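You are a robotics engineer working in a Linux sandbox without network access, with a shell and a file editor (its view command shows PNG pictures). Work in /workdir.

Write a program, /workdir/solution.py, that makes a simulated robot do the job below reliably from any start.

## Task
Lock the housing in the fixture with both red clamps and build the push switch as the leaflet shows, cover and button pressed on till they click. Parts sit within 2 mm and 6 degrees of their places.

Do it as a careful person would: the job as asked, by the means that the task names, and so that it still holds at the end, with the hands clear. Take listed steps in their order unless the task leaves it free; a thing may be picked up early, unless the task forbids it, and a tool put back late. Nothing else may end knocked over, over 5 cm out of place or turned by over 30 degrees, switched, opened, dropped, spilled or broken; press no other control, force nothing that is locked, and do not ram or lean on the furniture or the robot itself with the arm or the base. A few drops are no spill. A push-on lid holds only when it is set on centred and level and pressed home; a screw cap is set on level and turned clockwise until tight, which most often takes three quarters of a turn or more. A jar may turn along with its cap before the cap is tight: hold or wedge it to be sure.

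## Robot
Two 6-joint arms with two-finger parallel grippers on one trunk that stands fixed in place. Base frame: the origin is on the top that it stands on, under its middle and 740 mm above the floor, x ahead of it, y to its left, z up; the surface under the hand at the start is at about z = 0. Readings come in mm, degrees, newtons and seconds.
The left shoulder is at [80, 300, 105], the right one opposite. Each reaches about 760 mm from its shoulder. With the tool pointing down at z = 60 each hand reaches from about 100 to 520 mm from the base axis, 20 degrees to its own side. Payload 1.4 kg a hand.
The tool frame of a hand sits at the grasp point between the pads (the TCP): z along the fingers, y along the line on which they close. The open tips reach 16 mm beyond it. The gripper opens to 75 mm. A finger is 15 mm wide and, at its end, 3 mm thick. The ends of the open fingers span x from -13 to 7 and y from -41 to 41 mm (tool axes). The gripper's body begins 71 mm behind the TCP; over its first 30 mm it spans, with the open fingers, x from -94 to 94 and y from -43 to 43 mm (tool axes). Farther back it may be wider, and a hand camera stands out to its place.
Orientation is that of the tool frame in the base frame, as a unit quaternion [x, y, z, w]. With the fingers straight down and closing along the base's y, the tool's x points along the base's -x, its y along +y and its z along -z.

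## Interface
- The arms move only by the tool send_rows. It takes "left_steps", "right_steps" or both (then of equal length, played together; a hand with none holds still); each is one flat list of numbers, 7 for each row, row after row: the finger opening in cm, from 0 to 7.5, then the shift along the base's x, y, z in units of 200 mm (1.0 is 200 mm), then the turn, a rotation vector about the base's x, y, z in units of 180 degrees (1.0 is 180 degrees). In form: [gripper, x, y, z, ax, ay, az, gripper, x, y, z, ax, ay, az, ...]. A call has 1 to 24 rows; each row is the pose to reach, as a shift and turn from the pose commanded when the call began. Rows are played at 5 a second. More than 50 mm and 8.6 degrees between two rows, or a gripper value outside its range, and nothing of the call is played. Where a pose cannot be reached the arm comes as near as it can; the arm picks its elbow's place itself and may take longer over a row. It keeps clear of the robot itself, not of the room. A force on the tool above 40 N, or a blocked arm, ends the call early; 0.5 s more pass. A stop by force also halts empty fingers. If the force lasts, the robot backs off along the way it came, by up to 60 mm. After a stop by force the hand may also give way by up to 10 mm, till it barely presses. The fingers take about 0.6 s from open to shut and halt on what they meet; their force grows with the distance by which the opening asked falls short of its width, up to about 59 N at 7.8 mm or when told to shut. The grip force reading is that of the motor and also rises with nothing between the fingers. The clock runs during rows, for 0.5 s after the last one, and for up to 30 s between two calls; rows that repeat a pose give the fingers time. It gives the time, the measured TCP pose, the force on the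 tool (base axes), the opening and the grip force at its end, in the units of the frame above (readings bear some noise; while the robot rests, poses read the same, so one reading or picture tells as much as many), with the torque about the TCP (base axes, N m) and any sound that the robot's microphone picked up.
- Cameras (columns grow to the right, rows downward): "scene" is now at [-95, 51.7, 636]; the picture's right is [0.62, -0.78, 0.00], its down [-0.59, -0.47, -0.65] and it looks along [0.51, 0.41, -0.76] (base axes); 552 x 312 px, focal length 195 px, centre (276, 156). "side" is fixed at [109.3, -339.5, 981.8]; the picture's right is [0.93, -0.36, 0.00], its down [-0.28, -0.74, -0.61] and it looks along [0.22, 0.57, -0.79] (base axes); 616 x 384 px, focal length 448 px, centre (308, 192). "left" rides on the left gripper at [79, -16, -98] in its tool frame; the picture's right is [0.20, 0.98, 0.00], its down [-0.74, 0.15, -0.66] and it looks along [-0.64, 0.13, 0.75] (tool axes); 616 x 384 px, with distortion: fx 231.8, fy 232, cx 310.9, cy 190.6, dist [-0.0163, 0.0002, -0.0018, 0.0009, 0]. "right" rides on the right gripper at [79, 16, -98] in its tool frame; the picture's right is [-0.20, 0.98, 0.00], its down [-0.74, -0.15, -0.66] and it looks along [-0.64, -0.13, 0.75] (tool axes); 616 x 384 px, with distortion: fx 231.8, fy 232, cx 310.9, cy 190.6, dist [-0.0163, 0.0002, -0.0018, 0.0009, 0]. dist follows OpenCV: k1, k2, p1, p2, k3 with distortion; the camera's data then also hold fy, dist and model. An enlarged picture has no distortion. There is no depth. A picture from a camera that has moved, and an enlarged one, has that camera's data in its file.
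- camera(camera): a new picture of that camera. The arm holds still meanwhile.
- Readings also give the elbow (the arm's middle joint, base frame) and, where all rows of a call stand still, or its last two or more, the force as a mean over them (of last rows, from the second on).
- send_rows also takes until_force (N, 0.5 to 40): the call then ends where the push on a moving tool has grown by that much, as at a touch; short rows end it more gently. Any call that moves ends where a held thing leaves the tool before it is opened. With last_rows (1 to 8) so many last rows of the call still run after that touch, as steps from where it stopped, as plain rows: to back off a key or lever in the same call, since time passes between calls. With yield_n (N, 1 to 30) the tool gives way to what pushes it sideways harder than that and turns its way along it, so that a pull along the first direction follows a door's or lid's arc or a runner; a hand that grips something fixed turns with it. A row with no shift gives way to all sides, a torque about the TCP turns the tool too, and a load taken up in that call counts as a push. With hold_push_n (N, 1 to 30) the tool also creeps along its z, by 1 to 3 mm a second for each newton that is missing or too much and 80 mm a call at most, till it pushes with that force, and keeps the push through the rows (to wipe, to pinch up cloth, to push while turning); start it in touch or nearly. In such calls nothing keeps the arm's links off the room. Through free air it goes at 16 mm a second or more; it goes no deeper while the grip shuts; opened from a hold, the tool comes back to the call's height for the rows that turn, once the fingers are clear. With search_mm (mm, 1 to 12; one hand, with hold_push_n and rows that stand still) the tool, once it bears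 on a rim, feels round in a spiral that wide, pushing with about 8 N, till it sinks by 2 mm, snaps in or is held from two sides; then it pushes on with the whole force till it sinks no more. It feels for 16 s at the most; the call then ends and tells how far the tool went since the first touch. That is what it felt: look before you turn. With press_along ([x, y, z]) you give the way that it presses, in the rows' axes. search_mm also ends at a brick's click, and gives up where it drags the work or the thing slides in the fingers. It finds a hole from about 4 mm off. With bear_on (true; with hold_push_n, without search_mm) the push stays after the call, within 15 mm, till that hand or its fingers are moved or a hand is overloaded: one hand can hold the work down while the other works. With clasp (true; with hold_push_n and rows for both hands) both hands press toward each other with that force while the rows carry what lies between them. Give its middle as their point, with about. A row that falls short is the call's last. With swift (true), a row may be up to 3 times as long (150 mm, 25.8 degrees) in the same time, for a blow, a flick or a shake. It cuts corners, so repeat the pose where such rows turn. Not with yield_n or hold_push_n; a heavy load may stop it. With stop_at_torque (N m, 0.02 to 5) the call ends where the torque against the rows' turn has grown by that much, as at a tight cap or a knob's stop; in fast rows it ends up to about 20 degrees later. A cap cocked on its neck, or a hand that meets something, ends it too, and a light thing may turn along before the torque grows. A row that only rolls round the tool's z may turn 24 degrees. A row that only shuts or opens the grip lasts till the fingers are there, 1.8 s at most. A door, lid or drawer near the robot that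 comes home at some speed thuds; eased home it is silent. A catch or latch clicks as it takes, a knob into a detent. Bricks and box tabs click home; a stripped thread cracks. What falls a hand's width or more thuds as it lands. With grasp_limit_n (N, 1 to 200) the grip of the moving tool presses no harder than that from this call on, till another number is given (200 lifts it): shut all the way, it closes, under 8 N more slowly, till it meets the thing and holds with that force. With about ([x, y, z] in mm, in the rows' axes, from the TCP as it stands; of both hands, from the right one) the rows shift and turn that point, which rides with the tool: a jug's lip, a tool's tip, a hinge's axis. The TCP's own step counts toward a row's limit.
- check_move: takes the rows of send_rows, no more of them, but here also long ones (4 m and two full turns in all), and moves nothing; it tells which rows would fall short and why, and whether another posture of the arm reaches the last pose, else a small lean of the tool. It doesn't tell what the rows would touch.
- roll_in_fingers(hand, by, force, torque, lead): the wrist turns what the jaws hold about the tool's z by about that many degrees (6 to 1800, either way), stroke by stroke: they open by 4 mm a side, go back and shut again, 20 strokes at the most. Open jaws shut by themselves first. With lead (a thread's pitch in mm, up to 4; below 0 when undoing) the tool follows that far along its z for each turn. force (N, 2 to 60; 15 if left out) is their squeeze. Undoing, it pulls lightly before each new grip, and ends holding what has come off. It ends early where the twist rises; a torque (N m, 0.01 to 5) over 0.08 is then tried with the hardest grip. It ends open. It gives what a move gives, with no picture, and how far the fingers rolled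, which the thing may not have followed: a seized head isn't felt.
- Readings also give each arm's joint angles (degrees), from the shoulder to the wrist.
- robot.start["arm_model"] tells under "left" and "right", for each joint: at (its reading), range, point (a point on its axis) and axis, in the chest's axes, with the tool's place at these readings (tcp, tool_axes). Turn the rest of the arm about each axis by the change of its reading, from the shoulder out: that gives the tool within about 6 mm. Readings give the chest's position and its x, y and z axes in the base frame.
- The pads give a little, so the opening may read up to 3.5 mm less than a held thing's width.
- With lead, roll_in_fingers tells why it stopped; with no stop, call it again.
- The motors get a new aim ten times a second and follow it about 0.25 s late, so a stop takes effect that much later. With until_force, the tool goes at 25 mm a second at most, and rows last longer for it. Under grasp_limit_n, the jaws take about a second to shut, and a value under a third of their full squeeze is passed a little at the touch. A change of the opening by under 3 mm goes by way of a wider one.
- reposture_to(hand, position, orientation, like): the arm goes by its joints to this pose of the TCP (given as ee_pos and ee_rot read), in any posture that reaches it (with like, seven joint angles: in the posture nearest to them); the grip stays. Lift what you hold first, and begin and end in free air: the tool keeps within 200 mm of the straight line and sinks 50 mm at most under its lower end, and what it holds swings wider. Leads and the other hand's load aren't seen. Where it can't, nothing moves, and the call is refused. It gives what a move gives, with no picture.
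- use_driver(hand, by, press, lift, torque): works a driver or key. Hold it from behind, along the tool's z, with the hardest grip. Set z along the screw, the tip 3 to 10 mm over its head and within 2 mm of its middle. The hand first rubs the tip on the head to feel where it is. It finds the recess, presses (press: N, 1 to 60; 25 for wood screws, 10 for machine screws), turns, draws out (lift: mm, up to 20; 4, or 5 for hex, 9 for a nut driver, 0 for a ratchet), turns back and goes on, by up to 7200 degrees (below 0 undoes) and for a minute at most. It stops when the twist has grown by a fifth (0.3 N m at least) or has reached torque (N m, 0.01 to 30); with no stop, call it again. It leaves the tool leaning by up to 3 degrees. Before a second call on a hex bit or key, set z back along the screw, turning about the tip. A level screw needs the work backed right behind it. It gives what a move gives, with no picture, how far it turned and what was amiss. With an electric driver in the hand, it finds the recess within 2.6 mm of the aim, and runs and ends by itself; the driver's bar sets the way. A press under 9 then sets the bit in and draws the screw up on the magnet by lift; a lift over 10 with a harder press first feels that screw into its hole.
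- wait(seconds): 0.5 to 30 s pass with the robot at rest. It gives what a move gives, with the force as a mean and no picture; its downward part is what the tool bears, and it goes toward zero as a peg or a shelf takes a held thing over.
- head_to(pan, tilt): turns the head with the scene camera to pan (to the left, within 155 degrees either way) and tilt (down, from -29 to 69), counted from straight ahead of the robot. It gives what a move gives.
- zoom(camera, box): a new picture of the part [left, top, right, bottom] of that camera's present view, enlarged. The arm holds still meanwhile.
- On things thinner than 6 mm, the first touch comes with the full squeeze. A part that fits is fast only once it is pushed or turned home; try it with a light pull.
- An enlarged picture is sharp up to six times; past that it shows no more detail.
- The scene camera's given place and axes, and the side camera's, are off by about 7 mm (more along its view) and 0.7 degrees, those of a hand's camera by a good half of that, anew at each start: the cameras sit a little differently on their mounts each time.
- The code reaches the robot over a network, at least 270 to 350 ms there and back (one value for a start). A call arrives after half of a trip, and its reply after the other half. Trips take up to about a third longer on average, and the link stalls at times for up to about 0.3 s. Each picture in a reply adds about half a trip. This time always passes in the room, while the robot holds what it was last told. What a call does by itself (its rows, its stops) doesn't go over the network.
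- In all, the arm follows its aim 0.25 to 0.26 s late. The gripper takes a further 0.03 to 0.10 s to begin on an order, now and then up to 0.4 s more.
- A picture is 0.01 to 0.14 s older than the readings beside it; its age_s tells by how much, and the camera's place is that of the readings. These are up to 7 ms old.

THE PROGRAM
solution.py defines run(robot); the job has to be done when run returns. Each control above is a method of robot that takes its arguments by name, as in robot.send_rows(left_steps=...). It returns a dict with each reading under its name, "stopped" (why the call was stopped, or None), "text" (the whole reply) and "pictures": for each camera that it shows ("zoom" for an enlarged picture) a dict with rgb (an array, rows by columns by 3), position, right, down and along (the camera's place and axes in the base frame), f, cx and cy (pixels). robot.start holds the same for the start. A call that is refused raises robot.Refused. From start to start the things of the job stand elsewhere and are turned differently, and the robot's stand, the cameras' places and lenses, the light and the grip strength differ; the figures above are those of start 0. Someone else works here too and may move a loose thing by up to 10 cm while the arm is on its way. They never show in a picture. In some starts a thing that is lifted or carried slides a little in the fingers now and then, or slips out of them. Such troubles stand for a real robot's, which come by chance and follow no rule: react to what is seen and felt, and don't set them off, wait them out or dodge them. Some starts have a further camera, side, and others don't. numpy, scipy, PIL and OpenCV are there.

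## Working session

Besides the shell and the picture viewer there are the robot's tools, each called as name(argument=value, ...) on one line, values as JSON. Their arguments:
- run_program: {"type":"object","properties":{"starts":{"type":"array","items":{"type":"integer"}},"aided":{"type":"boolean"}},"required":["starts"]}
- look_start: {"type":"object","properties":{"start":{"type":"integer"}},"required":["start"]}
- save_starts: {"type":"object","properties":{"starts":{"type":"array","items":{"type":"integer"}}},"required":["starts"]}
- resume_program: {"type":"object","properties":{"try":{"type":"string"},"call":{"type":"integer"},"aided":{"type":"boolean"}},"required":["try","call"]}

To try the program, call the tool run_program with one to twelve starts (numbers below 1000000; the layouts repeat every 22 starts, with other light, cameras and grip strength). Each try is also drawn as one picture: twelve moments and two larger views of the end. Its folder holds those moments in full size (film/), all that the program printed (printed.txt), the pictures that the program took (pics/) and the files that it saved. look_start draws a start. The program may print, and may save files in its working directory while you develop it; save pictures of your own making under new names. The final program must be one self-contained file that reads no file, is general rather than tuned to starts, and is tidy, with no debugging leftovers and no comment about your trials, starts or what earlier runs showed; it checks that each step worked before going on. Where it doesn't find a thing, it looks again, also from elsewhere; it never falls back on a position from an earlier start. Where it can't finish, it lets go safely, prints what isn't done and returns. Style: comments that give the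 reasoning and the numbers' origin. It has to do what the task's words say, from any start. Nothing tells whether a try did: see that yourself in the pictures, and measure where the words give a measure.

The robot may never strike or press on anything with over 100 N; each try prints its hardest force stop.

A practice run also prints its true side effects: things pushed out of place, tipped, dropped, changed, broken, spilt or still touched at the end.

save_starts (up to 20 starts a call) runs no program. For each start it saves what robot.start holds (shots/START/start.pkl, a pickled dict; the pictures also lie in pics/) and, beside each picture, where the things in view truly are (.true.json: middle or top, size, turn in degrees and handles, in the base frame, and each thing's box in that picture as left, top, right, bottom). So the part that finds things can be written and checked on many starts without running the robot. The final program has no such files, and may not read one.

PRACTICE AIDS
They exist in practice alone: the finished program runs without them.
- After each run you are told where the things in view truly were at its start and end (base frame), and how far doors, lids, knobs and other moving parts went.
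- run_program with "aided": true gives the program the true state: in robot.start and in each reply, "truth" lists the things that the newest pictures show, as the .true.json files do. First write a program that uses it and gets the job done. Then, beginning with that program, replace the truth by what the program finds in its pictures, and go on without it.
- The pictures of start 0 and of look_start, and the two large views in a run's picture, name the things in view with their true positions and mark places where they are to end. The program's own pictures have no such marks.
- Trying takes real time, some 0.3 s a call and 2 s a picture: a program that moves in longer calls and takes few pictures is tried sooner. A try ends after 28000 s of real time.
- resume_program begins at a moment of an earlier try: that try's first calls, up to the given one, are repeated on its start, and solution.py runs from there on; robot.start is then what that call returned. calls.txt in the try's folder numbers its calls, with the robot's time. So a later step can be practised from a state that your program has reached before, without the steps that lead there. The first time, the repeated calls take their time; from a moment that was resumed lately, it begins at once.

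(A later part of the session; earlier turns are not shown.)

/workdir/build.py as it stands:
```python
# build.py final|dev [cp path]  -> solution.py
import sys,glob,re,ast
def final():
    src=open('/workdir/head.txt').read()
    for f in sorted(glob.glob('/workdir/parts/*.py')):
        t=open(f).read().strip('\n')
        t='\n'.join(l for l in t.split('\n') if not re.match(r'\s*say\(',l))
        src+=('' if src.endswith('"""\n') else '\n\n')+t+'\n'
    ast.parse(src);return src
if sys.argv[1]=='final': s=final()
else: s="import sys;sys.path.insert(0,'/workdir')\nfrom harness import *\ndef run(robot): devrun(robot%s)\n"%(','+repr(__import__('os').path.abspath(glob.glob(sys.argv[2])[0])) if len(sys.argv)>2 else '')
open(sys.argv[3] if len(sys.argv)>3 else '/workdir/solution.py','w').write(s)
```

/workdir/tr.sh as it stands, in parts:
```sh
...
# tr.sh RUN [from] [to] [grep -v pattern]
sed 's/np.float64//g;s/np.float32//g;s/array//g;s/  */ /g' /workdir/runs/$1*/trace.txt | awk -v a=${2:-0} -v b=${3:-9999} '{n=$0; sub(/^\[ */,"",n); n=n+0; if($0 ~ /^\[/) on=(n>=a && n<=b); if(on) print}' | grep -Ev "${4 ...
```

run_program(starts=[197,194,195,191,190,188])

```text
start 197: the program ran to its end; ended at 732 s after 402 calls; force stops 0; side effects: none; picture: runs/064_start197/film.png
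truly, at the start (base frame, mm): long switch housing middle [265.0, -337.0, 11.0], turned -86.0 degrees; orange mains terminal middle [-11.0, -94.0, 13.0], turned -75.0 degrees; green load terminal middle [290.0, -33.0, 13.0], turned 147.0 degrees; contact unit middle [133.0, 119.0, 20.0], turned 149.0 degrees; cord grip middle [425.0, -326.0, 12.0], turned -113.0 degrees; cord grip middle [578.0, -489.0, 12.0], turned -96.0 degrees; pilot lamp middle [150.0, -17.0, 16.0], turned 141.0 degrees; switch cover middle [670.0, -380.0, 10.0], turned 62.0 degrees; button cap middle [504.0, -503.0, 8.0], turned 36.0 degrees; leaflet middle [550.0, -4.0, 133.0], turned -48.0 degrees; left swing clamp middle [225.0, -124.0, 83.0], turned to 0.0 degrees (shut 90.0, open 0.0); right swing clamp middle [343.0, -242.0, 83.0], turned to 0.0 degrees (shut 90.0, open 0.0)
truly, at the end (base frame, mm): long switch housing middle [287.0, -180.0, 73.0], turned -45.0 degrees; orange mains terminal middle [258.0, -161.0, 82.0], turned -45.0 degrees; green load terminal middle [306.0, -209.0, 82.0], turned -45.0 degrees; contact unit middle [282.0, -185.0, 89.0], turned -45.0 degrees; cord grip middle [275.0, -144.0, 81.0], turned -45.0 degrees; cord grip middle [323.0, -192.0, 81.0], turned -45.0 degrees; pilot lamp middle [299.0, -168.0, 85.0], turned 98.0 degrees; switch cover middle [287.0, -180.0, 89.0], turned -45.0 degrees; button cap middle [282.0, -185.0, 109.0], turned 83.0 degrees; right swing clamp middle [343.0, -236.0, 83.0], turned to 90.0 degrees (shut 90.0, open 0.0); left swing clamp middle [230.0, -124.0, 83.0], turned to 90.0 degrees (shut 90.0, open 0.0)
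truly, parts that move: left swing clamp turns from 90 (shut) to 0 (open) degrees: 0 at the start, 0 to 90 on the way, 90 at the end; right swing clamp turns from 90 (shut) to 0 (open) degrees: 0 at the start, 0 to 90 on the way, 90 at the end
setback: the right arm would come too near to the robot's body
setback: the right arm would come too near to the robot's body
the switch is built and clamped

start 194: the program ran to its end; ended at 741 s after 406 calls; force stops 0; side effects: none; picture: runs/064_start194/film.png
truly, at the start (base frame, mm): long switch housing middle [97.0, 98.0, 11.0], turned 58.0 degrees; orange mains terminal middle [197.0, -207.0, 13.0], turned 85.0 degrees; green load terminal middle [525.0, -251.0, 13.0], turned 175.0 degrees; contact unit middle [127.0, -131.0, 20.0], turned 63.0 degrees; cord grip middle [369.0, -42.0, 12.0], turned 34.0 degrees; cord grip middle [733.0, -338.0, 12.0], turned 58.0 degrees; pilot lamp middle [155.0, 186.0, 16.0], turned 5.0 degrees; switch cover middle [767.0, -407.0, 10.0], turned -141.0 degrees; button cap middle [301.0, -515.0, 8.0], turned 90.0 degrees; right swing clamp middle [413.0, -242.0, 83.0], turned to 0.0 degrees (shut 90.0, open 0.0); left swing clamp middle [296.0, -124.0, 83.0], turned to 0.0 degrees (shut 90.0, open 0.0); leaflet middle [601.0, -60.0, 133.0], turned -44.0 degrees
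truly, at the end (base frame, mm): long switch housing middle [358.0, -180.0, 73.0], turned -45.0 degrees; orange mains terminal middle [329.0, -160.0, 82.0], turned -45.0 degrees; green load terminal middle [377.0, -209.0, 82.0], turned -45.0 degrees; contact unit middle [353.0, -185.0, 89.0], turned -45.0 degrees; cord grip middle [394.0, -192.0, 81.0], turned -45.0 degrees; cord grip middle [346.0, -144.0, 81.0], turned 135.0 degrees; pilot lamp middle [370.0, -168.0, 85.0], turned -37.0 degrees; switch cover middle [358.0, -180.0, 89.0], turned -45.0 degrees; button cap middle [353.0, -185.0, 109.0], turned 131.0 degrees; right swing clamp middle [413.0, -236.0, 83.0], turned to 90.0 degrees (shut 90.0, open 0.0); left swing clamp middle [301.0, -124.0, 83.0], turned to 90.0 degrees (shut 90.0, open 0.0)
truly, parts that move: right swing clamp turns from 90 (shut) to 0 (open) degrees: 0 at the start, 0 to 90 on the way, 90 at the end; left swing clamp turns from 90 (shut) to 0 (open) degrees: 0 at the start, 0 to 90 on the way, 90 at the end
the switch is built and clamped

start 195: the program ran to its end; ended at 799 s after 424 calls; force stops 0; side effects: none; picture: runs/064_start195/film.png
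truly, at the start (base frame, mm): long switch housing middle [602.0, 338.0, 11.0], turned -16.0 degrees; orange mains terminal middle [668.0, 587.0, 13.0], turned 13.0 degrees; green load terminal middle [426.0, 86.0, 13.0], turned -75.0 degrees; contact unit middle [595.0, 507.0, 20.0], turned -58.0 degrees; cord grip middle [165.0, 2.0, 12.0], turned -2.0 degrees; cord grip middle [202.0, 244.0, 12.0], turned -103.0 degrees; pilot lamp middle [349.0, 328.0, 16.0], turned 150.0 degrees; switch cover middle [229.0, 52.0, 10.0], turned 136.0 degrees; button cap middle [100.0, -13.0, 8.0], turned -170.0 degrees; left swing clamp middle [442.0, 270.0, 83.0], turned to 0.0 degrees (shut 90.0, open 0.0); right swing clamp middle [324.0, 152.0, 83.0], turned to 0.0 degrees (shut 90.0, open 0.0); leaflet middle [602.0, -27.0, 133.0], turned -134.0 degrees
truly, at the end (base frame, mm): long switch housing middle [386.0, 208.0, 73.0], turned -135.0 degrees; orange mains terminal middle [405.0, 238.0, 82.0], turned -135.0 degrees; green load terminal middle [357.0, 190.0, 82.0], turned -135.0 degrees; contact unit middle [381.0, 213.0, 89.0], turned -135.0 degrees; cord grip middle [422.0, 220.0, 81.0], turned 45.0 degrees; cord grip middle [373.0, 172.0, 81.0], turned 45.0 degrees; pilot lamp middle [398.0, 196.0, 85.0], turned 113.0 degrees; switch cover middle [386.0, 208.0, 89.0], turned -135.0 degrees; button cap middle [381.0, 213.0, 109.0], turned -82.0 degrees; left swing clamp middle [442.0, 265.0, 83.0], turned to 90.0 degrees (shut 90.0, open 0.0); right swing clamp middle [329.0, 152.0, 83.0], turned to 90.0 degrees (shut 90.0, open 0.0)
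truly, parts that move: left swing clamp turns from 90 (shut) to 0 (open) degrees: 0 at the start, 0 to 90 on the way, 90 at the end; right swing clamp turns from 90 (shut) to 0 (open) degrees: 0 at the start, 0 to 90 on the way, 90 at the end
setback: the left arm reports: stopped in row 24 (left hand): the held thing left the tool; the commanded pose is now the measured one
the switch is built and clamped

start 191: the program ran to its end; ended at 628 s after 331 calls; force stops 0; side effects: none; picture: runs/064_start191/film.png
truly, at the start (base frame, mm): long switch housing middle [463.0, 528.0, 11.0], turned 75.0 degrees; orange mains terminal middle [260.0, 355.0, 13.0], turned -69.0 degrees; green load terminal middle [410.0, 128.0, 13.0], turned 150.0 degrees; contact unit middle [622.0, 487.0, 20.0], turned 30.0 degrees; cord grip middle [306.0, 77.0, 12.0], turned -144.0 degrees; cord grip middle [190.0, 278.0, 12.0], turned -28.0 degrees; switch cover middle [256.0, 4.0, 10.0], turned 61.0 degrees; button cap middle [130.0, 10.0, 8.0], turned -25.0 degrees; left swing clamp middle [371.0, 270.0, 83.0], turned to 0.0 degrees (shut 90.0, open 0.0); right swing clamp middle [253.0, 152.0, 83.0], turned to 0.0 degrees (shut 90.0, open 0.0); leaflet middle [513.0, -28.0, 133.0], turned -131.0 degrees
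truly, at the end (base frame, mm): long switch housing middle [315.0, 209.0, 73.0], turned -135.0 degrees; orange mains terminal middle [334.0, 238.0, 82.0], turned -135.0 degrees; green load terminal middle [286.0, 190.0, 82.0], turned -135.0 degrees; contact unit middle [309.0, 214.0, 89.0], turned -135.0 degrees; cord grip middle [303.0, 173.0, 81.0], turned -135.0 degrees; cord grip middle [351.0, 221.0, 81.0], turned -135.0 degrees; pilot lamp middle [327.0, 197.0, 85.0], turned -24.0 degrees; switch cover middle [315.0, 209.0, 89.0], turned -135.0 degrees; button cap middle [309.0, 214.0, 109.0], turned 23.0 degrees; left swing clamp middle [371.0, 265.0, 83.0], turned to 90.0 degrees (shut 90.0, open 0.0); right swing clamp middle [259.0, 152.0, 83.0], turned to 90.0 degrees (shut 90.0, open 0.0); leaflet middle [513.0, -28.0, 133.0], turned -131.0 degrees
truly, parts that move: left swing clamp turns from 90 (shut) to 0 (open) degrees: 0 at the start, 0 to 90 on the way, 90 at the end; right swing clamp turns from 90 (shut) to 0 (open) degrees: 0 at the start, 0 to 90 on the way, 90 at the end
the switch is built and clamped

start 190: the program ran to its end; ended at 883 s after 458 calls; force stops 0; side effects: none; picture: runs/064_start190/film.png
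truly, at the start (base frame, mm): long switch housing middle [416.0, 438.0, 11.0], turned -153.0 degrees; orange mains terminal middle [637.0, 511.0, 13.0], turned 58.0 degrees; green load terminal middle [441.0, 149.0, 13.0], turned -67.0 degrees; contact unit middle [601.0, 269.0, 20.0], turned 71.0 degrees; cord grip middle [141.0, -142.0, 12.0], turned 63.0 degrees; cord grip middle [360.0, 14.0, 12.0], turned -130.0 degrees; switch cover middle [199.0, 29.0, 10.0], turned -91.0 degrees; button cap middle [216.0, -167.0, 8.0], turned -176.0 degrees; left swing clamp middle [442.0, 270.0, 83.0], turned to 0.0 degrees (shut 90.0, open 0.0); right swing clamp middle [324.0, 152.0, 83.0], turned to 0.0 degrees (shut 90.0, open 0.0); leaflet middle [593.0, -5.0, 133.0], turned -145.0 degrees
truly, at the end (base frame, mm): long switch housing middle [385.0, 208.0, 73.0], turned -135.0 degrees; orange mains terminal middle [405.0, 237.0, 82.0], turned -135.0 degrees; green load terminal middle [356.0, 189.0, 82.0], turned -135.0 degrees; contact unit middle [380.0, 213.0, 89.0], turned -135.0 degrees; cord grip middle [373.0, 172.0, 81.0], turned 45.0 degrees; cord grip middle [421.0, 221.0, 81.0], turned -135.0 degrees; pilot lamp middle [398.0, 196.0, 85.0], turned -82.0 degrees; switch cover middle [385.0, 208.0, 89.0], turned -135.0 degrees; button cap middle [380.0, 213.0, 109.0], turned -127.0 degrees; left swing clamp middle [442.0, 265.0, 83.0], turned to 90.0 degrees (shut 90.0, open 0.0); right swing clamp middle [329.0, 152.0, 83.0], turned to 90.0 degrees (shut 90.0, open 0.0)
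truly, parts that move: left swing clamp turns from 90 (shut) to 0 (open) degrees: 0 at the start, 0 to 90 on the way, 90 at the end; right swing clamp turns from 90 (shut) to 0 (open) degrees: 0 at the start, 0 to 90 on the way, 90 at the end
setback: no free way for the left arm
setback: no free way for the left arm
the switch is built and clamped

start 188: the program ran to its end; ended at 622 s after 359 calls; force stops 0; side effects: none; picture: runs/064_start188/film.png
truly, at the start (base frame, mm): long switch housing middle [540.0, 441.0, 11.0], turned 23.0 degrees; orange mains terminal middle [667.0, 539.0, 13.0], turned -74.0 degrees; green load terminal middle [267.0, 228.0, 13.0], turned 111.0 degrees; contact unit middle [380.0, 353.0, 20.0], turned 11.0 degrees; cord grip middle [201.0, -113.0, 12.0], turned 143.0 degrees; cord grip middle [111.0, 147.0, 12.0], turned 140.0 degrees; pilot lamp middle [639.0, 260.0, 16.0], turned -21.0 degrees; switch cover middle [265.0, 12.0, 10.0], turned -77.0 degrees; button cap middle [90.0, 104.0, 8.0], turned -144.0 degrees; left swing clamp middle [442.0, 270.0, 83.0], turned to 0.0 degrees (shut 90.0, open 0.0); right swing clamp middle [324.0, 152.0, 83.0], turned to 0.0 degrees (shut 90.0, open 0.0); leaflet middle [560.0, -70.0, 133.0], turned -140.0 degrees
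truly, at the end (base frame, mm): long switch housing middle [385.0, 208.0, 73.0], turned -135.0 degrees; orange mains terminal middle [405.0, 237.0, 82.0], turned -135.0 degrees; green load terminal middle [357.0, 189.0, 82.0], turned -135.0 degrees; contact unit middle [380.0, 213.0, 89.0], turned -135.0 degrees; cord grip middle [422.0, 220.0, 81.0], turned -135.0 degrees; cord grip middle [374.0, 172.0, 81.0], turned -135.0 degrees; pilot lamp middle [398.0, 196.0, 85.0], turned -68.0 degrees; switch cover middle [385.0, 208.0, 89.0], turned -135.0 degrees; button cap middle [380.0, 213.0, 109.0], turned -52.0 degrees; right swing clamp middle [329.0, 152.0, 83.0], turned to 90.0 degrees (shut 90.0, open 0.0); left swing clamp middle [442.0, 265.0, 83.0], turned to 90.0 degrees (shut 90.0, open 0.0); leaflet middle [560.0, -70.0, 133.0], turned -140.0 degrees
truly, parts that move: left swing clamp turns from 90 (shut) to 0 (open) degrees: 0 at the start, 0 to 90 on the way, 90 at the end; right swing clamp turns from 90 (shut) to 0 (open) degrees: 0 at the start, 0 to 90 on the way, 90 at the end
the switch is built and clamped
```

```bash
cd /workdir && grep -B6 -A4 SETBACK runs/064_start190/trace.txt | sed 's/np.float64//g;s/  */ /g' | cut -c1-200; grep -B6 -A14 SETBACK runs/064_start195/trace.txt | sed 's/np.float64//g;s/  */ /g' | cut -c1-200
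```

```text
[321] settle (0.9 0.3 0.3 | -0.2 0.2 0.1) -> (0.9 0.3 0.3 | -0.2 0.2 0.1) in 0
[322] closed 20.9 22.0 22.0
[324] fit second cord grip sup 0.63 mer 0.63 L1813 f1334 off (0.1 0.4 0.1 | 0.4 -0.4 -0.3) sig 1.7 2.7 0.1s
[324] ADVANCE second cord grip clock 628.2
[324] deliver second cord grip 1.3721690170938494 inf False
[324] route left [-20. 4. 7. -30. -9. -23.] None 6.7s
[324] SETBACK no free way for the left arm 
[326] ADVANCE second cord grip clock 636.0
[326] deliver second cord grip 5.369846224612518 inf False
[326] route left [-20. 4. 7. -30. -9. -23.] None 3.5s
[326] SETBACK no free way for the left arm 
[328] ADVANCE second cord grip clock 643.1
[328] deliver second cord grip 9.367600035262903 12.65683148433991 (100.0 -100.0 0.0 | 0.0 0.0 -60.0)
[328] route left [-20. 4. 7. -30. -9. -23.] 1 0.0s
[330] fit fixture sup 0.62 mer 0.62 L3361 f449 off (0.8 0.2 0.4 | 0.1 -0.0 0.0) sig 3.8 0.9 0.2s
[ 88] closed 55.2 56.0 56.0
[ 90] fit housing sup 0.58 mer 0.57 L3466 f346 off (0.1 -0.3 -1.5 | -0.4 -0.0 0.1) sig 1.5 2.7 0.2s
[ 90] ADVANCE housing clock 186.8
[ 90] deliver housing 0.774078588680338 inf False
[ 90] route left [-10. 18. -4. -15. 0. 55.] 3 0.4s
[ 91] TEXT send_rows stopped in row 24 (left hand): the held thing left the tool; the commanded pose is now the measured one stopped in row 24 (left hand): the held thing left the tool; the commanded 
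[ 91] SETBACK the left arm reports: stopped in row 24 (left hand): the held thing left the tool; the commanded pose is now the measured one 
[ 92] ADVANCE housing clock 195.4
[ 92] FIND housing
[ 93] route left [ -6. -4. 12. -13. -1. 79.] 1 0.8s
[ 95] fit fixture sup 0.64 mer 0.63 L1771 f232 off (1.5 -2.4 1.1 | -0.5 -0.5 0.2) sig 4.2 1.0 0.2s
[ 95] top housing sup 0.25 q 0.70 L1578 (-1.4 -1.0 -0.4 | 2.3 1.7 -0.3)
[ 95] top housing sup 0.26 q 0.70 L1570 (-1.2 -0.9 -0.2 | 2.5 2.2 -0.3)
[ 95] top housing sup 0.25 q 0.70 L1521 (-0.4 -1.1 0.7 | 2.0 4.2 -0.2)
[ 95] top housing sup 0.25 q 0.69 L1536 (0.5 -1.1 1.7 | 1.5 4.8 -0.5)
[ 95] top housing sup 0.25 q 0.81 L1894 (16.4 -8.1 13.6 | -11.7 21.0 7.6)
[ 95] top housing sup 0.23 q 0.83 L1773 (15.3 -1.0 13.4 | -5.3 21.8 -3.3)
[ 95] top housing sup 0.00 q 0.00 L0 (-153.7 -175.7 -59.0 | 0.0 0.1 -17.0)
[ 95] top housing sup 0.66 q 1.45 L982 (2.3 -241.9 -64.1 | 1.2 0.6 -9.4)
[ 95] top time 10.2 rss 393
[ 96] inspect housing [210. 388. 7.] 1 ((0.65), (1.44), '(207.6 378.7 -2.9 | 0.8 -0.9 -143.9)')
```

run_program(starts=[176,177,178,179,180])

```text
start 176: the program ran to its end; ended at 724 s after 381 calls; force stops 0; side effects: none; picture: runs/065_start176/film.png
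truly, at the start (base frame, mm): long switch housing middle [477.0, 576.0, 11.0], turned 173.0 degrees; orange mains terminal middle [598.0, 337.0, 13.0], turned 164.0 degrees; green load terminal middle [214.0, -23.0, 13.0], turned -57.0 degrees; contact unit middle [488.0, 197.0, 20.0], turned -150.0 degrees; cord grip middle [415.0, 125.0, 12.0], turned 173.0 degrees; cord grip middle [215.0, 177.0, 12.0], turned -44.0 degrees; pilot lamp middle [683.0, 332.0, 16.0], turned 21.0 degrees; switch cover middle [207.0, 296.0, 10.0], turned -114.0 degrees; button cap middle [203.0, 67.0, 8.0], turned 105.0 degrees; left swing clamp middle [442.0, 270.0, 83.0], turned to 0.0 degrees (shut 90.0, open 0.0); right swing clamp middle [324.0, 152.0, 83.0], turned to 0.0 degrees (shut 90.0, open 0.0); leaflet middle [538.0, -27.0, 133.0], turned -136.0 degrees
truly, at the end (base frame, mm): long switch housing middle [386.0, 208.0, 73.0], turned -135.0 degrees; orange mains terminal middle [405.0, 237.0, 82.0], turned -135.0 degrees; green load terminal middle [357.0, 189.0, 82.0], turned -135.0 degrees; contact unit middle [381.0, 213.0, 89.0], turned -135.0 degrees; cord grip middle [374.0, 172.0, 81.0], turned 46.0 degrees; cord grip middle [422.0, 220.0, 81.0], turned 45.0 degrees; pilot lamp middle [398.0, 196.0, 85.0], turned -24.0 degrees; switch cover middle [386.0, 208.0, 89.0], turned -135.0 degrees; button cap middle [381.0, 213.0, 109.0], turned -23.0 degrees; right swing clamp middle [329.0, 152.0, 83.0], turned to 90.0 degrees (shut 90.0, open 0.0); left swing clamp middle [442.0, 265.0, 83.0], turned to 90.0 degrees (shut 90.0, open 0.0); leaflet middle [538.0, -27.0, 133.0], turned -136.0 degrees
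truly, parts that move: left swing clamp turns from 90 (shut) to 0 (open) degrees: 0 at the start, 0 to 90 on the way, 90 at the end; right swing clamp turns from 90 (shut) to 0 (open) degrees: 0 at the start, 0 to 90 on the way, 90 at the end
the switch is built and clamped

start 177: the program ran to its end; ended at 753 s after 365 calls; force stops 0; side effects: none; picture: runs/065_start177/film.png
truly, at the start (base frame, mm): long switch housing middle [637.0, 475.0, 11.0], turned -94.0 degrees; orange mains terminal middle [592.0, 257.0, 13.0], turned 140.0 degrees; green load terminal middle [138.0, 244.0, 13.0], turned 112.0 degrees; contact unit middle [590.0, 338.0, 20.0], turned -142.0 degrees; cord grip middle [126.0, 33.0, 12.0], turned 142.0 degrees; cord grip middle [88.0, 141.0, 12.0], turned 165.0 degrees; pilot lamp middle [491.0, 246.0, 16.0], turned 105.0 degrees; switch cover middle [185.0, -47.0, 10.0], turned 39.0 degrees; button cap middle [361.0, 24.0, 8.0], turned 51.0 degrees; left swing clamp middle [371.0, 199.0, 83.0], turned to 0.0 degrees (shut 90.0, open 0.0); right swing clamp middle [253.0, 82.0, 83.0], turned to 0.0 degrees (shut 90.0, open 0.0); leaflet middle [491.0, -89.0, 133.0], turned -130.0 degrees
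truly, at the end (base frame, mm): long switch housing middle [315.0, 138.0, 73.0], turned -135.0 degrees; orange mains terminal middle [334.0, 167.0, 82.0], turned -135.0 degrees; green load terminal middle [286.0, 119.0, 82.0], turned -135.0 degrees; contact unit middle [310.0, 143.0, 89.0], turned -135.0 degrees; cord grip middle [352.0, 150.0, 81.0], turned -135.0 degrees; cord grip middle [303.0, 102.0, 81.0], turned -135.0 degrees; pilot lamp middle [327.0, 126.0, 85.0], turned -24.0 degrees; switch cover middle [315.0, 138.0, 89.0], turned -135.0 degrees; button cap middle [310.0, 143.0, 109.0], turned 7.0 degrees; left swing clamp middle [371.0, 194.0, 83.0], turned to 90.0 degrees (shut 90.0, open 0.0); leaflet middle [491.0, -89.0, 133.0], turned -130.0 degrees; right swing clamp middle [259.0, 82.0, 83.0], turned to 90.0 degrees (shut 90.0, open 0.0)
truly, parts that move: left swing clamp turns from 90 (shut) to 0 (open) degrees: 0 at the start, 0 to 90 on the way, 90 at the end; right swing clamp turns from 90 (shut) to 0 (open) degrees: 0 at the start, 0 to 90 on the way, 90 at the end
the switch is built and clamped

start 178: the program ran to its end; ended at 610 s after 318 calls; force stops 0; side effects: none; picture: runs/065_start178/film.png
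truly, at the start (base frame, mm): long switch housing middle [644.0, 481.0, 11.0], turned -33.0 degrees; orange mains terminal middle [440.0, 376.0, 13.0], turned -13.0 degrees; green load terminal middle [293.0, 239.0, 13.0], turned 84.0 degrees; contact unit middle [200.0, 350.0, 20.0], turned -30.0 degrees; cord grip middle [160.0, 62.0, 12.0], turned -110.0 degrees; cord grip middle [141.0, 106.0, 12.0], turned 14.0 degrees; switch cover middle [319.0, -12.0, 10.0], turned 61.0 degrees; button cap middle [145.0, -41.0, 8.0], turned 166.0 degrees; left swing clamp middle [406.0, 234.0, 83.0], turned to 0.0 degrees (shut 90.0, open 0.0); right swing clamp middle [289.0, 117.0, 83.0], turned to 0.0 degrees (shut 90.0, open 0.0); leaflet middle [581.0, -19.0, 133.0], turned -141.0 degrees
truly, at the end (base frame, mm): long switch housing middle [350.0, 174.0, 73.0], turned -135.0 degrees; orange mains terminal middle [369.0, 203.0, 82.0], turned -135.0 degrees; green load terminal middle [321.0, 155.0, 82.0], turned -135.0 degrees; contact unit middle [345.0, 179.0, 89.0], turned -135.0 degrees; cord grip middle [387.0, 186.0, 81.0], turned -135.0 degrees; cord grip middle [338.0, 138.0, 81.0], turned 45.0 degrees; pilot lamp middle [362.0, 161.0, 85.0], turned 23.0 degrees; switch cover middle [350.0, 174.0, 89.0], turned -135.0 degrees; button cap middle [345.0, 179.0, 109.0], turned -144.0 degrees; left swing clamp middle [406.0, 229.0, 83.0], turned to 90.0 degrees (shut 90.0, open 0.0); right swing clamp middle [294.0, 117.0, 83.0], turned to 90.0 degrees (shut 90.0, open 0.0)
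truly, parts that move: left swing clamp turns from 90 (shut) to 0 (open) degrees: 0 at the start, 0 to 90 on the way, 90 at the end; right swing clamp turns from 90 (shut) to 0 (open) degrees: 0 at the start, 0 to 90 on the way, 90 at the end
the switch is built and clamped

start 179: the program ran to its end; ended at 722 s after 383 calls; force stops 0; side effects: none; picture: runs/065_start179/film.png
truly, at the start (base frame, mm): long switch housing middle [577.0, 428.0, 11.0], turned 150.0 degrees; orange mains terminal middle [468.0, 590.0, 13.0], turned 151.0 degrees; green load terminal middle [291.0, 254.0, 13.0], turned -45.0 degrees; contact unit middle [709.0, 512.0, 20.0], turned -78.0 degrees; cord grip middle [370.0, 44.0, 12.0], turned 140.0 degrees; cord grip middle [264.0, -31.0, 12.0], turned -114.0 degrees; pilot lamp middle [470.0, 404.0, 16.0], turned -81.0 degrees; switch cover middle [154.0, 56.0, 10.0], turned 165.0 degrees; button cap middle [81.0, -125.0, 8.0], turned -103.0 degrees; leaflet middle [562.0, -23.0, 133.0], turned -136.0 degrees; right swing clamp middle [324.0, 152.0, 83.0], turned to 0.0 degrees (shut 90.0, open 0.0)
truly, at the end (base frame, mm): long switch housing middle [386.0, 209.0, 73.0], turned -135.0 degrees; orange mains terminal middle [405.0, 238.0, 82.0], turned -135.0 degrees; green load terminal middle [357.0, 190.0, 82.0], turned -135.0 degrees; contact unit middle [381.0, 214.0, 89.0], turned -135.0 degrees; cord grip middle [374.0, 173.0, 81.0], turned -135.0 degrees; cord grip middle [422.0, 221.0, 81.0], turned -135.0 degrees; pilot lamp middle [398.0, 196.0, 85.0], turned -118.0 degrees; switch cover middle [386.0, 209.0, 89.0], turned -135.0 degrees; button cap middle [381.0, 214.0,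 109.0], turned 127.0 degrees; left swing clamp middle [442.0, 265.0, 83.0], turned to 90.0 degrees (shut 90.0, open 0.0); right swing clamp middle [329.0, 152.0, 83.0], turned to 90.0 degrees (shut 90.0, open 0.0)
truly, parts that move: right swing clamp turns from 90 (shut) to 0 (open) degrees: 0 at the start, 0 to 90 on the way, 90 at the end; left swing clamp turns from 90 (shut) to 0 (open) degrees: 0 at the start, 0 to 90 on the way, 90 at the end
the switch is built and clamped

start 180: the program ran to its end; ended at 697 s after 366 calls; force stops 0; side effects: none; picture: runs/065_start180/film.png
truly, at the start (base frame, mm): long switch housing middle [367.0, 518.0, 11.0], turned -26.0 degrees; orange mains terminal middle [200.0, 550.0, 13.0], turned -154.0 degrees; green load terminal middle [390.0, 179.0, 13.0], turned 148.0 degrees; contact unit middle [139.0, 241.0, 20.0], turned 44.0 degrees; cord grip middle [174.0, 89.0, 12.0], turned -45.0 degrees; cord grip middle [290.0, -134.0, 12.0], turned -104.0 degrees; switch cover middle [93.0, 130.0, 10.0], turned 112.0 degrees; button cap middle [359.0, 108.0, 8.0], turned 68.0 degrees; left swing clamp middle [271.0, 253.0, 83.0], turned to 0.0 degrees (shut 90.0, open 0.0); right swing clamp middle [271.0, 87.0, 83.0], turned to 0.0 degrees (shut 90.0, open 0.0); leaflet middle [546.0, -3.0, 133.0], turned -93.0 degrees
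truly, at the end (base frame, mm): long switch housing middle [275.0, 170.0, 73.0], turned -90.0 degrees; orange mains terminal middle [269.0, 204.0, 82.0], turned -90.0 degrees; green load terminal middle [269.0, 136.0, 82.0], turned -90.0 degrees; contact unit middle [269.0, 170.0, 89.0], turned -90.0 degrees; cord grip middle [292.0, 204.0, 81.0], turned 90.0 degrees; cord grip middle [293.0, 136.0, 81.0], turned -90.0 degrees; pilot lamp middle [293.0, 170.0, 85.0], turned 79.0 degrees; switch cover middle [275.0, 170.0, 89.0], turned -90.0 degrees; button cap middle [269.0, 170.0, 109.0], turned 158.0 degrees; left swing clamp middle [275.0, 249.0, 83.0], turned to 90.0 degrees (shut 90.0, open 0.0); right swing clamp middle [275.0, 91.0, 83.0], turned to 90.0 degrees (shut 90.0, open 0.0)
truly, parts that move: left swing clamp turns from 90 (shut) to 0 (open) degrees: 0 at the start, 0 to 90 on the way, 90 at the end; right swing clamp turns from 90 (shut) to 0 (open) degrees: 0 at the start, 0 to 90 on the way, 90 at the end
the switch is built and clamped
```

```bash
cd /workdir && python3 build.py final safe_065.py && cat head.txt parts/10_geom.py parts/20_shape.py && sed -n 90,170p parts/25_body.py
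```

```text
"""Clamp the housing in the fixture and build the push switch on it.

The leaflet's order is: housing into the nest, both clamps shut, contact unit, orange terminal on the
left, green terminal on the right, both cord grips, pilot lamp, cover, button.

The pockets leave under half a millimetre of play, while the arms' readings are off by millimetres and
degrees.  So the program goes by sight: it fits wire-frame shapes of the things to enlarged pictures,
and one filter keeps the poses of all things together with the errors of the joints and the cameras.
A held part and its seat are measured in the same picture, so those errors drop out between them.

Each step is a loop that asks where its part is now and does the next useful thing: find it, rake it
nearer, pick it up, set it down for a better grasp, fit it or press it.  The loop ends when the part
is seen in its seat and, for clamps, cover and button, the click bears that out.  A part that was moved,
has slid or has dropped is thus simply taken up again from wherever it is.
"""
from collections import namedtuple
from contextlib import suppress
from itertools import product

import cv2
import numpy as np
from scipy import ndimage
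from scipy.sparse import csgraph
from scipy.spatial import ConvexHull
from scipy.spatial.transform import Rotation


# ======================================================================================
# Rigid transforms.  Millimetres and degrees throughout; a twist is [shift, rotation vector].
# ======================================================================================

def rot_x(degrees):
    c, s = np.cos(np.radians(degrees)), np.sin(np.radians(degrees))
    return np.array([[1, 0, 0], [0, c, -s], [0, s, c]])


def rot_y(degrees):
    c, s = np.cos(np.radians(degrees)), np.sin(np.radians(degrees))
    return np.array([[c, 0, s], [0, 1, 0], [-s, 0, c]])


def rot_z(degrees):
    c, s = np.cos(np.radians(degrees)), np.sin(np.radians(degrees))
    return np.array([[c, -s, 0], [s, c, 0], [0, 0, 1]])


def pose(R=None, p=(0, 0, 0)):
    T = np.eye(4)
    if R is not None:
        T[:3, :3] = R
    T[:3, 3] = p
    return T


def shift(x=0.0, y=0.0, z=0.0):
    return pose(None, (x, y, z))


def upright(x, y, yaw, z=0.0):
    return pose(rot_z(yaw), (x, y, z))


def inv(T):
    return pose(T[:3, :3].T, -T[:3, :3].T @ T[:3, 3])


def apply(T, points):
    return np.asarray(points, float) @ T[:3, :3].T + T[:3, 3]


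def from_twist(x):
    return pose(cv2.Rodrigues(np.radians(np.asarray(x[3:], float)))[0], x[:3])


def to_twist(T):
    return np.r_[T[:3, 3], Rotation.from_matrix(T[:3, :3]).as_rotvec(degrees=True)]


def adjoint(T):
    """Matrix that carries a small twist from the frame T into T's parent frame."""
    R, (x, y, z) = T[:3, :3], T[:3, 3]
    A = np.zeros((6, 6))
    A[:3, :3] = A[3:, 3:] = R
    A[:3, 3:] = np.radians(np.array([[0, -z, y], [z, 0, -x], [-y, x, 0]]) @ R)
    return A


def spread(*sigmas):
    """Covariance of independent errors."""
    return np.diag(np.square(np.array(sigmas, float)))


def yaw_of(T):
    return np.degrees(np.arctan2(T[1, 0], T[0, 0]))


def tilt_of(T):
    return np.degrees(np.arccos(np.clip(T[2, 2], -1, 1)))


def wrap(degrees, period=360):
    return (degrees + period / 2) % period - period / 2


def unit(v):
    return v / (np.linalg.norm(v, axis=-1, keepdims=True) + 1e-12)


def norm(v):
    return float(np.linalg.norm(v))


def off_segment(points, a, b):
    """Distance of points from the straight piece between a and b."""
    points, along = points - a, np.subtract(b, a)
    t = np.clip((points * along).sum(-1, keepdims=True) / np.square(along).sum(-1, keepdims=True), 0, 1)
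    return np.linalg.norm(points - t * along, axis=-1)


# ======================================================================================
# Wire-frame shapes
# ======================================================================================

def box(width, depth, corner=0.01, key=None):
    """Outline of a box with cut corners, as its distance from the middle every 45 degrees.
    The larger key cut lies at the corner (-x, -y)."""
    a, b = width / 2, depth / 2
    slant = (a + b - corner) / np.sqrt(2)
    keyed = slant if key is None else (a + b - key) / np.sqrt(2)
    return np.array([a, slant, b, slant, a, keyed, b, slant])


def disc(radius, sides=24):
    return np.full(sides, float(radius))


class Solid:
    """A convex body, given by its corners and its bounding planes."""

    def __init__(self, corners, planes):
        self.corners, self.planes = corners, planes
        self.middle = (corners.min(0) + corners.max(0)) / 2
        self.radius = np.linalg.norm(corners - self.middle, axis=1).max()

    def moved(self, T):
        normals = self.planes[:, :3] @ T[:3, :3].T
        return Solid(apply(T, self.corners), np.c_[normals, self.planes[:, 3] + normals @ T[:3, 3]])

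    def grown(self, margin):
        return Solid(self.corners, self.planes + (0, 0, 0, margin))

    def distance(self, points):
        """Never more than the true distance, so it errs on the safe side."""
        return (points @ self.planes[:, :3].T - self.planes[:, 3]).max(-1)

    def hides(self, points, eye):
        """Which of the points lie behind or inside the body, seen from the eye."""
        start = points @ self.planes[:, :3].T - self.planes[:, 3]
        rate = (self.planes[:, :3] @ eye - self.planes[:, 3]) - start
        t = -start / np.where(np.abs(rate) < 1e-9, 1e-9, rate)
        enter = np.where(rate < 0, t, 0).max(1)
        leave = np.where(rate >= 0, t, 1).min(1)
        return np.maximum(enter, 0) < np.minimum(leave, 1)


def hidden(points, eye, solids):
    """Which of the points are hidden by any of the bodies.  Only rays that pass near one are traced."""
    result = np.zeros(len(points), bool)
    if len(solids) and len(points):
        toward = np.array([solid.middle for solid in solids]) - eye
        tangent = np.square(toward).sum(1) - np.square([solid.radius for solid in solids])
        near = toward @ unit(points - eye).T > np.where(tangent > 0, np.sqrt(np.abs(tangent)), -np.inf)[:, None]
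        for k in np.flatnonzero(near.any(1)):
            result[near[k]] |= solids[k].hides(points[near[k]], eye)
    return result


def hull(points):
    points = np.array(points, float)
    planes = np.unique(np.round(ConvexHull(points).equations, 6), axis=0)
    return Solid(points, planes * [1, 1, 1, -1])


def block(xs, ys, zs):
    return hull([(x, y, z) for x in xs for y in ys for z in zs])


class Shape:
    """The edges of a thing as sample points, each with its direction and the normals of the two
    faces that meet there, plus the convex bodies that can hide them."""

    def __init__(self, step):
        self.step = step
        self.samples = np.zeros((0, 15))
        self.solids = []

    def edge(self, a, b, normal_a, normal_b, outline_only=False, sunk=0.0):
        length = norm(b - a)
        if length < 0.15:
            return
        n = int(np.ceil(length / self.step))
        t = (np.arange(n)[:, None] + 0.5) / n
        rest = np.array([*(b - a) / length, *normal_a, *normal_b, outline_only, sunk, length / n])
        self.samples = np.vstack([self.samples, np.hstack([a + t * (b - a), np.tile(rest, (n, 1))])])

    def sweep(self, outline, profile, at, sunk=0.0):
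        """Sweep a profile of (height, inset) points round an outline.  The profile runs so that
        the material lies to its inner side: up an outer wall, inward over a top, down a pocket."""
        angles = np.radians(360 * np.arange(len(outline)) / len(outline))
        out = np.c_[np.cos(angles), np.sin(angles), 0 * angles]
        side = np.c_[-np.sin(angles), np.cos(angles), 0 * angles]
        rings = []
        for z, inset in profile:
            d = outline - inset
            along = (np.roll(d, -1) - d * np.cos(angles[1])) / np.sin(angles[1])
            rings.append(apply(at, out * d[:, None] + side * along[:, None] + [0, 0, z]))
        normals = [unit(out * (z1 - z0) + [0, 0, i1 - i0]) @ at[:3, :3].T
                   for (z0, i0), (z1, i1) in zip(profile, profile[1:])]
        for j in range(1, len(profile) - 1):
            # A bevel is lit much like the top beside it, so their common edge shows only as an outline.
            slopes = sorted(n[0] @ at[:3, 2] for n in normals[j - 1:j + 1])
            faint = 0.5 < slopes[0] < 0.9
            for k in range(len(outline)):
                a, b = rings[j][k - 1], rings[j][k]
                if (b - a) @ at[:3, :3] @ side[k] > 0:
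                    self.edge(a, b, normals[j - 1][k], normals[j][k], faint, sunk)
                if profile[j + 1][0] - profile[j][0] > 3:
                    self.edge(b, rings[j + 1][k], normals[j][k], normals[j][(k + 1) % len(outline)],
                              outline_only=len(outline) > 8)
        return rings

    def body(self, outline, bottom, top, bevel=0.0, foot=0.0, at=np.eye(4)):
        """An upright prism; bevel and foot are the 45 degree cuts round its top and bottom."""
        profile = [(bottom, foot + 1), (bottom, foot)] + [(bottom + foot, 0)] * bool(foot)
        profile += [(top - bevel, 0)] * bool(bevel) + [(top, bevel), (top, bevel + 1)]
        self.solids.append(hull(np.concatenate(self.sweep(outline, profile, at)[1:-1])))

    def mark(self, outline, at):
        """An outline on a flat face: a screw, an inlay or the rim of a hole."""
        self.sweep(outline, [(0, -1), (0, 0), (0, 1)], at)

    def pocket(self, outline, lead_in, at):
        """The rim of a pocket with a 45 degree lead-in."""
        self.sweep(outline, [(0, -lead_in - 1), (0, -lead_in), (-lead_in, 0), (-lead_in - 1, 0)], at, sunk=4.0)

    def slab(self, corners, thickness):
        """A flat convex piece, given by the corners of its face, anticlockwise as seen from outside."""
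        corners = np.array(corners, float)
        normal = unit(np.cross(corners[1] - corners[0], corners[2] - corners[1]))
        for a, b in zip(corners, np.roll(corners, -1, 0)):
            side = unit(np.cross(b - a, normal))
            self.edge(a, b, side, normal)
            self.edge(a - thickness * normal, b - thickness * normal, side, -normal, outline_only=True)
        self.solids.append(hull(np.r_[corners, corners - thickness * normal]))

    def visible(self, eye, T=np.eye(4), others=()):
        """Mask of the samples seen from the eye, with the shape at T among other bodies."""
        s, own_eye = self.samples, apply(inv(T), eye)
        ray = unit(own_eye - s[:, :3])
        facing_a, facing_b = (ray * s[:, 6:9]).sum(1), (ray * s[:, 9:12]).sum(1)
        seen = np.where(s[:, 12] > 0, facing_a * facing_b < 0, np.maximum(facing_a, facing_b) > 0.03)
        lifted = s[:, :3] + ray * (0.6 + s[:, 13:14])
        seen[seen] = ~hidden(lifted[seen], own_eye, self.solids)
        seen[seen] = ~hidden(apply(T, lifted[seen]), eye, others)
        return seen

    def thinned(self, count):
        shape = Shape(self.step)
        shape.samples, shape.solids = self.samples[::1 + len(self.samples) // count], self.solids
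        return shape

    @property
    def corners(self):
        return np.concatenate([solid.corners for solid in self.solids])



def finger_solids(opening):
    return [hull(finger_section(a, opening, finger) + finger_section(b, opening, finger))
            for finger in (-1, 1) for a, b in zip(FINGER, FINGER[1:])]


def finger_shape(opening):
    """The edges near the fingertips that a hand camera sees as an outline."""
    shape = Shape(1.0)
    for finger in (-1, 1):
        cap, tip, kink, front, heel, back = (np.array([x, finger * (opening / 2 + t), z]) for x, t, z in (
            (6.45, 0.94, 14.43), (5.87, 2.82, 15.06), (5.96, 7.14, -9.24), (6, 0, 15.35), (-5.9, 0, 15.2), (-26, 0, -10.46)))
        for a, b, normal in ((cap, tip, (1, 0, 0)), (tip, kink, (1, 0, 0)),
                             (front, heel, (0, -finger, 0)), (heel, back, (0, -finger, 0))):
            shape.edge(a, b, normal, normal)
    return shape


def camera_corners(camera):
    """The hand camera is a 28 mm cube behind its lens."""
    return apply(camera, [(x, y, z) for x in (-14, 14) for y in (-14, 14) for z in (-28, 0)])


def hand_balls(opening, camera):
    """The hand as balls (x, y, z, radius) in the tool frame; they lie closest at the fingertips."""
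    zs, backs, thicknesses = np.array(FINGER)[::-1].T
    points = []
    for z in (TIP, 12, 8, 3, -3, -10, -20, -31, -42, -52):
        back, thickness = np.interp(z, zs, backs), np.interp(z, zs, thicknesses)
        for x in np.linspace(back, 6, 3 if z > -15 else 5):
            points += [(x, finger * (opening / 2 + t), z) for finger in (-1, 1) for t in (0, thickness)]
    rail = max(50, opening / 2 + 33)
    points += [(x, y, z) for x in (-98, -46, 6) for y in (-rail, 0, rail) for z in (-55, -85)]
    points += list(camera_corners(camera))
    balls = [(*p, 0) for p in points] + [(x, camera[1, 3] * (x + 44) / 123, -115, 9) for x in (0, 25, 50)]
    balls = np.array(balls + [(-44, 0, z, 34) for z in (-110, -140, -166, -200, -240)])
    balls[:, 3] += 0.05 * np.maximum(np.linalg.norm(balls[:, :3] - (0, 0, TIP), axis=1) - 30, 0)    # for 3 degrees of error
    return balls


def carried(frames, balls):
    """The middles of balls that ride with each of some frames."""
    return np.einsum("nij,mj->nmi", frames[:, :3, :3], balls[:, :3]) + frames[:, None, :3, 3]


# Balls round the forearm, in its own frame.
FOREARM_BALLS = np.array([(0, 0, 0, 48)] + [(x, 0, 60, 42) for x in (45, 95, 145, 195, 245)], float)


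def arm_solids(side, joints, opening, camera):
    """One arm as convex bodies, as it hides things and stands in the other arm's way."""
    _, upper, fore, wrist, _, _, tool = link_frames(side, joints)
    rail = max(50, opening / 2 + 33)
    hand = finger_solids(opening) + [block((-98, 8), (-rail, rail), (-90, -52)), block((-78, -10), (-34, 34), (-200, -85)),
                                     block((-20, 85), sorted((0, 1.4 * camera[1, 3])), (-124, -106)),
                                     hull(camera_corners(camera))]
    return [solid.moved(tool) for solid in hand] + [
        block((-36, 36), (-38, 38), (-30, UPPER_ARM + 36)).moved(upper),
        block((-36, 275), (-38, 38), (15, 98)).moved(fore), block((-42, 70), (-42, 42), (-120, 30)).moved(wrist)]


def column(x, y, radius, bottom, top):
    turns = np.radians(np.arange(0, 360, 30))
    return hull([(x + radius * np.cos(a), y + radius * np.sin(a), z) for a in turns for z in (bottom, top)])


# The pole that leans back from the origin up to the head, and the arms' bases with their plates.
STAND = [column(0, 0, 52, 0, 14), column(0, 0, 44, 0, 60),
         hull(np.r_[column(0, 0, 24, 0, 1).corners, column(-140, 0, 24, 450, 451).corners]),
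         *[column(65, y, 50, 0, 142) for y in (-300, 300)], *[block((23, 97), (y - 101, y + 101), (0, 4)) for y in (-300, 300)]]
# The robot refuses to bring a hand into these capsules (two ends and a radius).
# They were measured with check_move and are right to about 5 mm.
GUARDS = [((0, 0, 0), (0, 0, 35), 54), ((0, 0, 0), (-140, 0, 450), 34),
          *[((67, y - 76, 41), (67, y + 76, 41), 34) for y in (-300, 300)]]
UPPER_ARM_GUARD = 37
```

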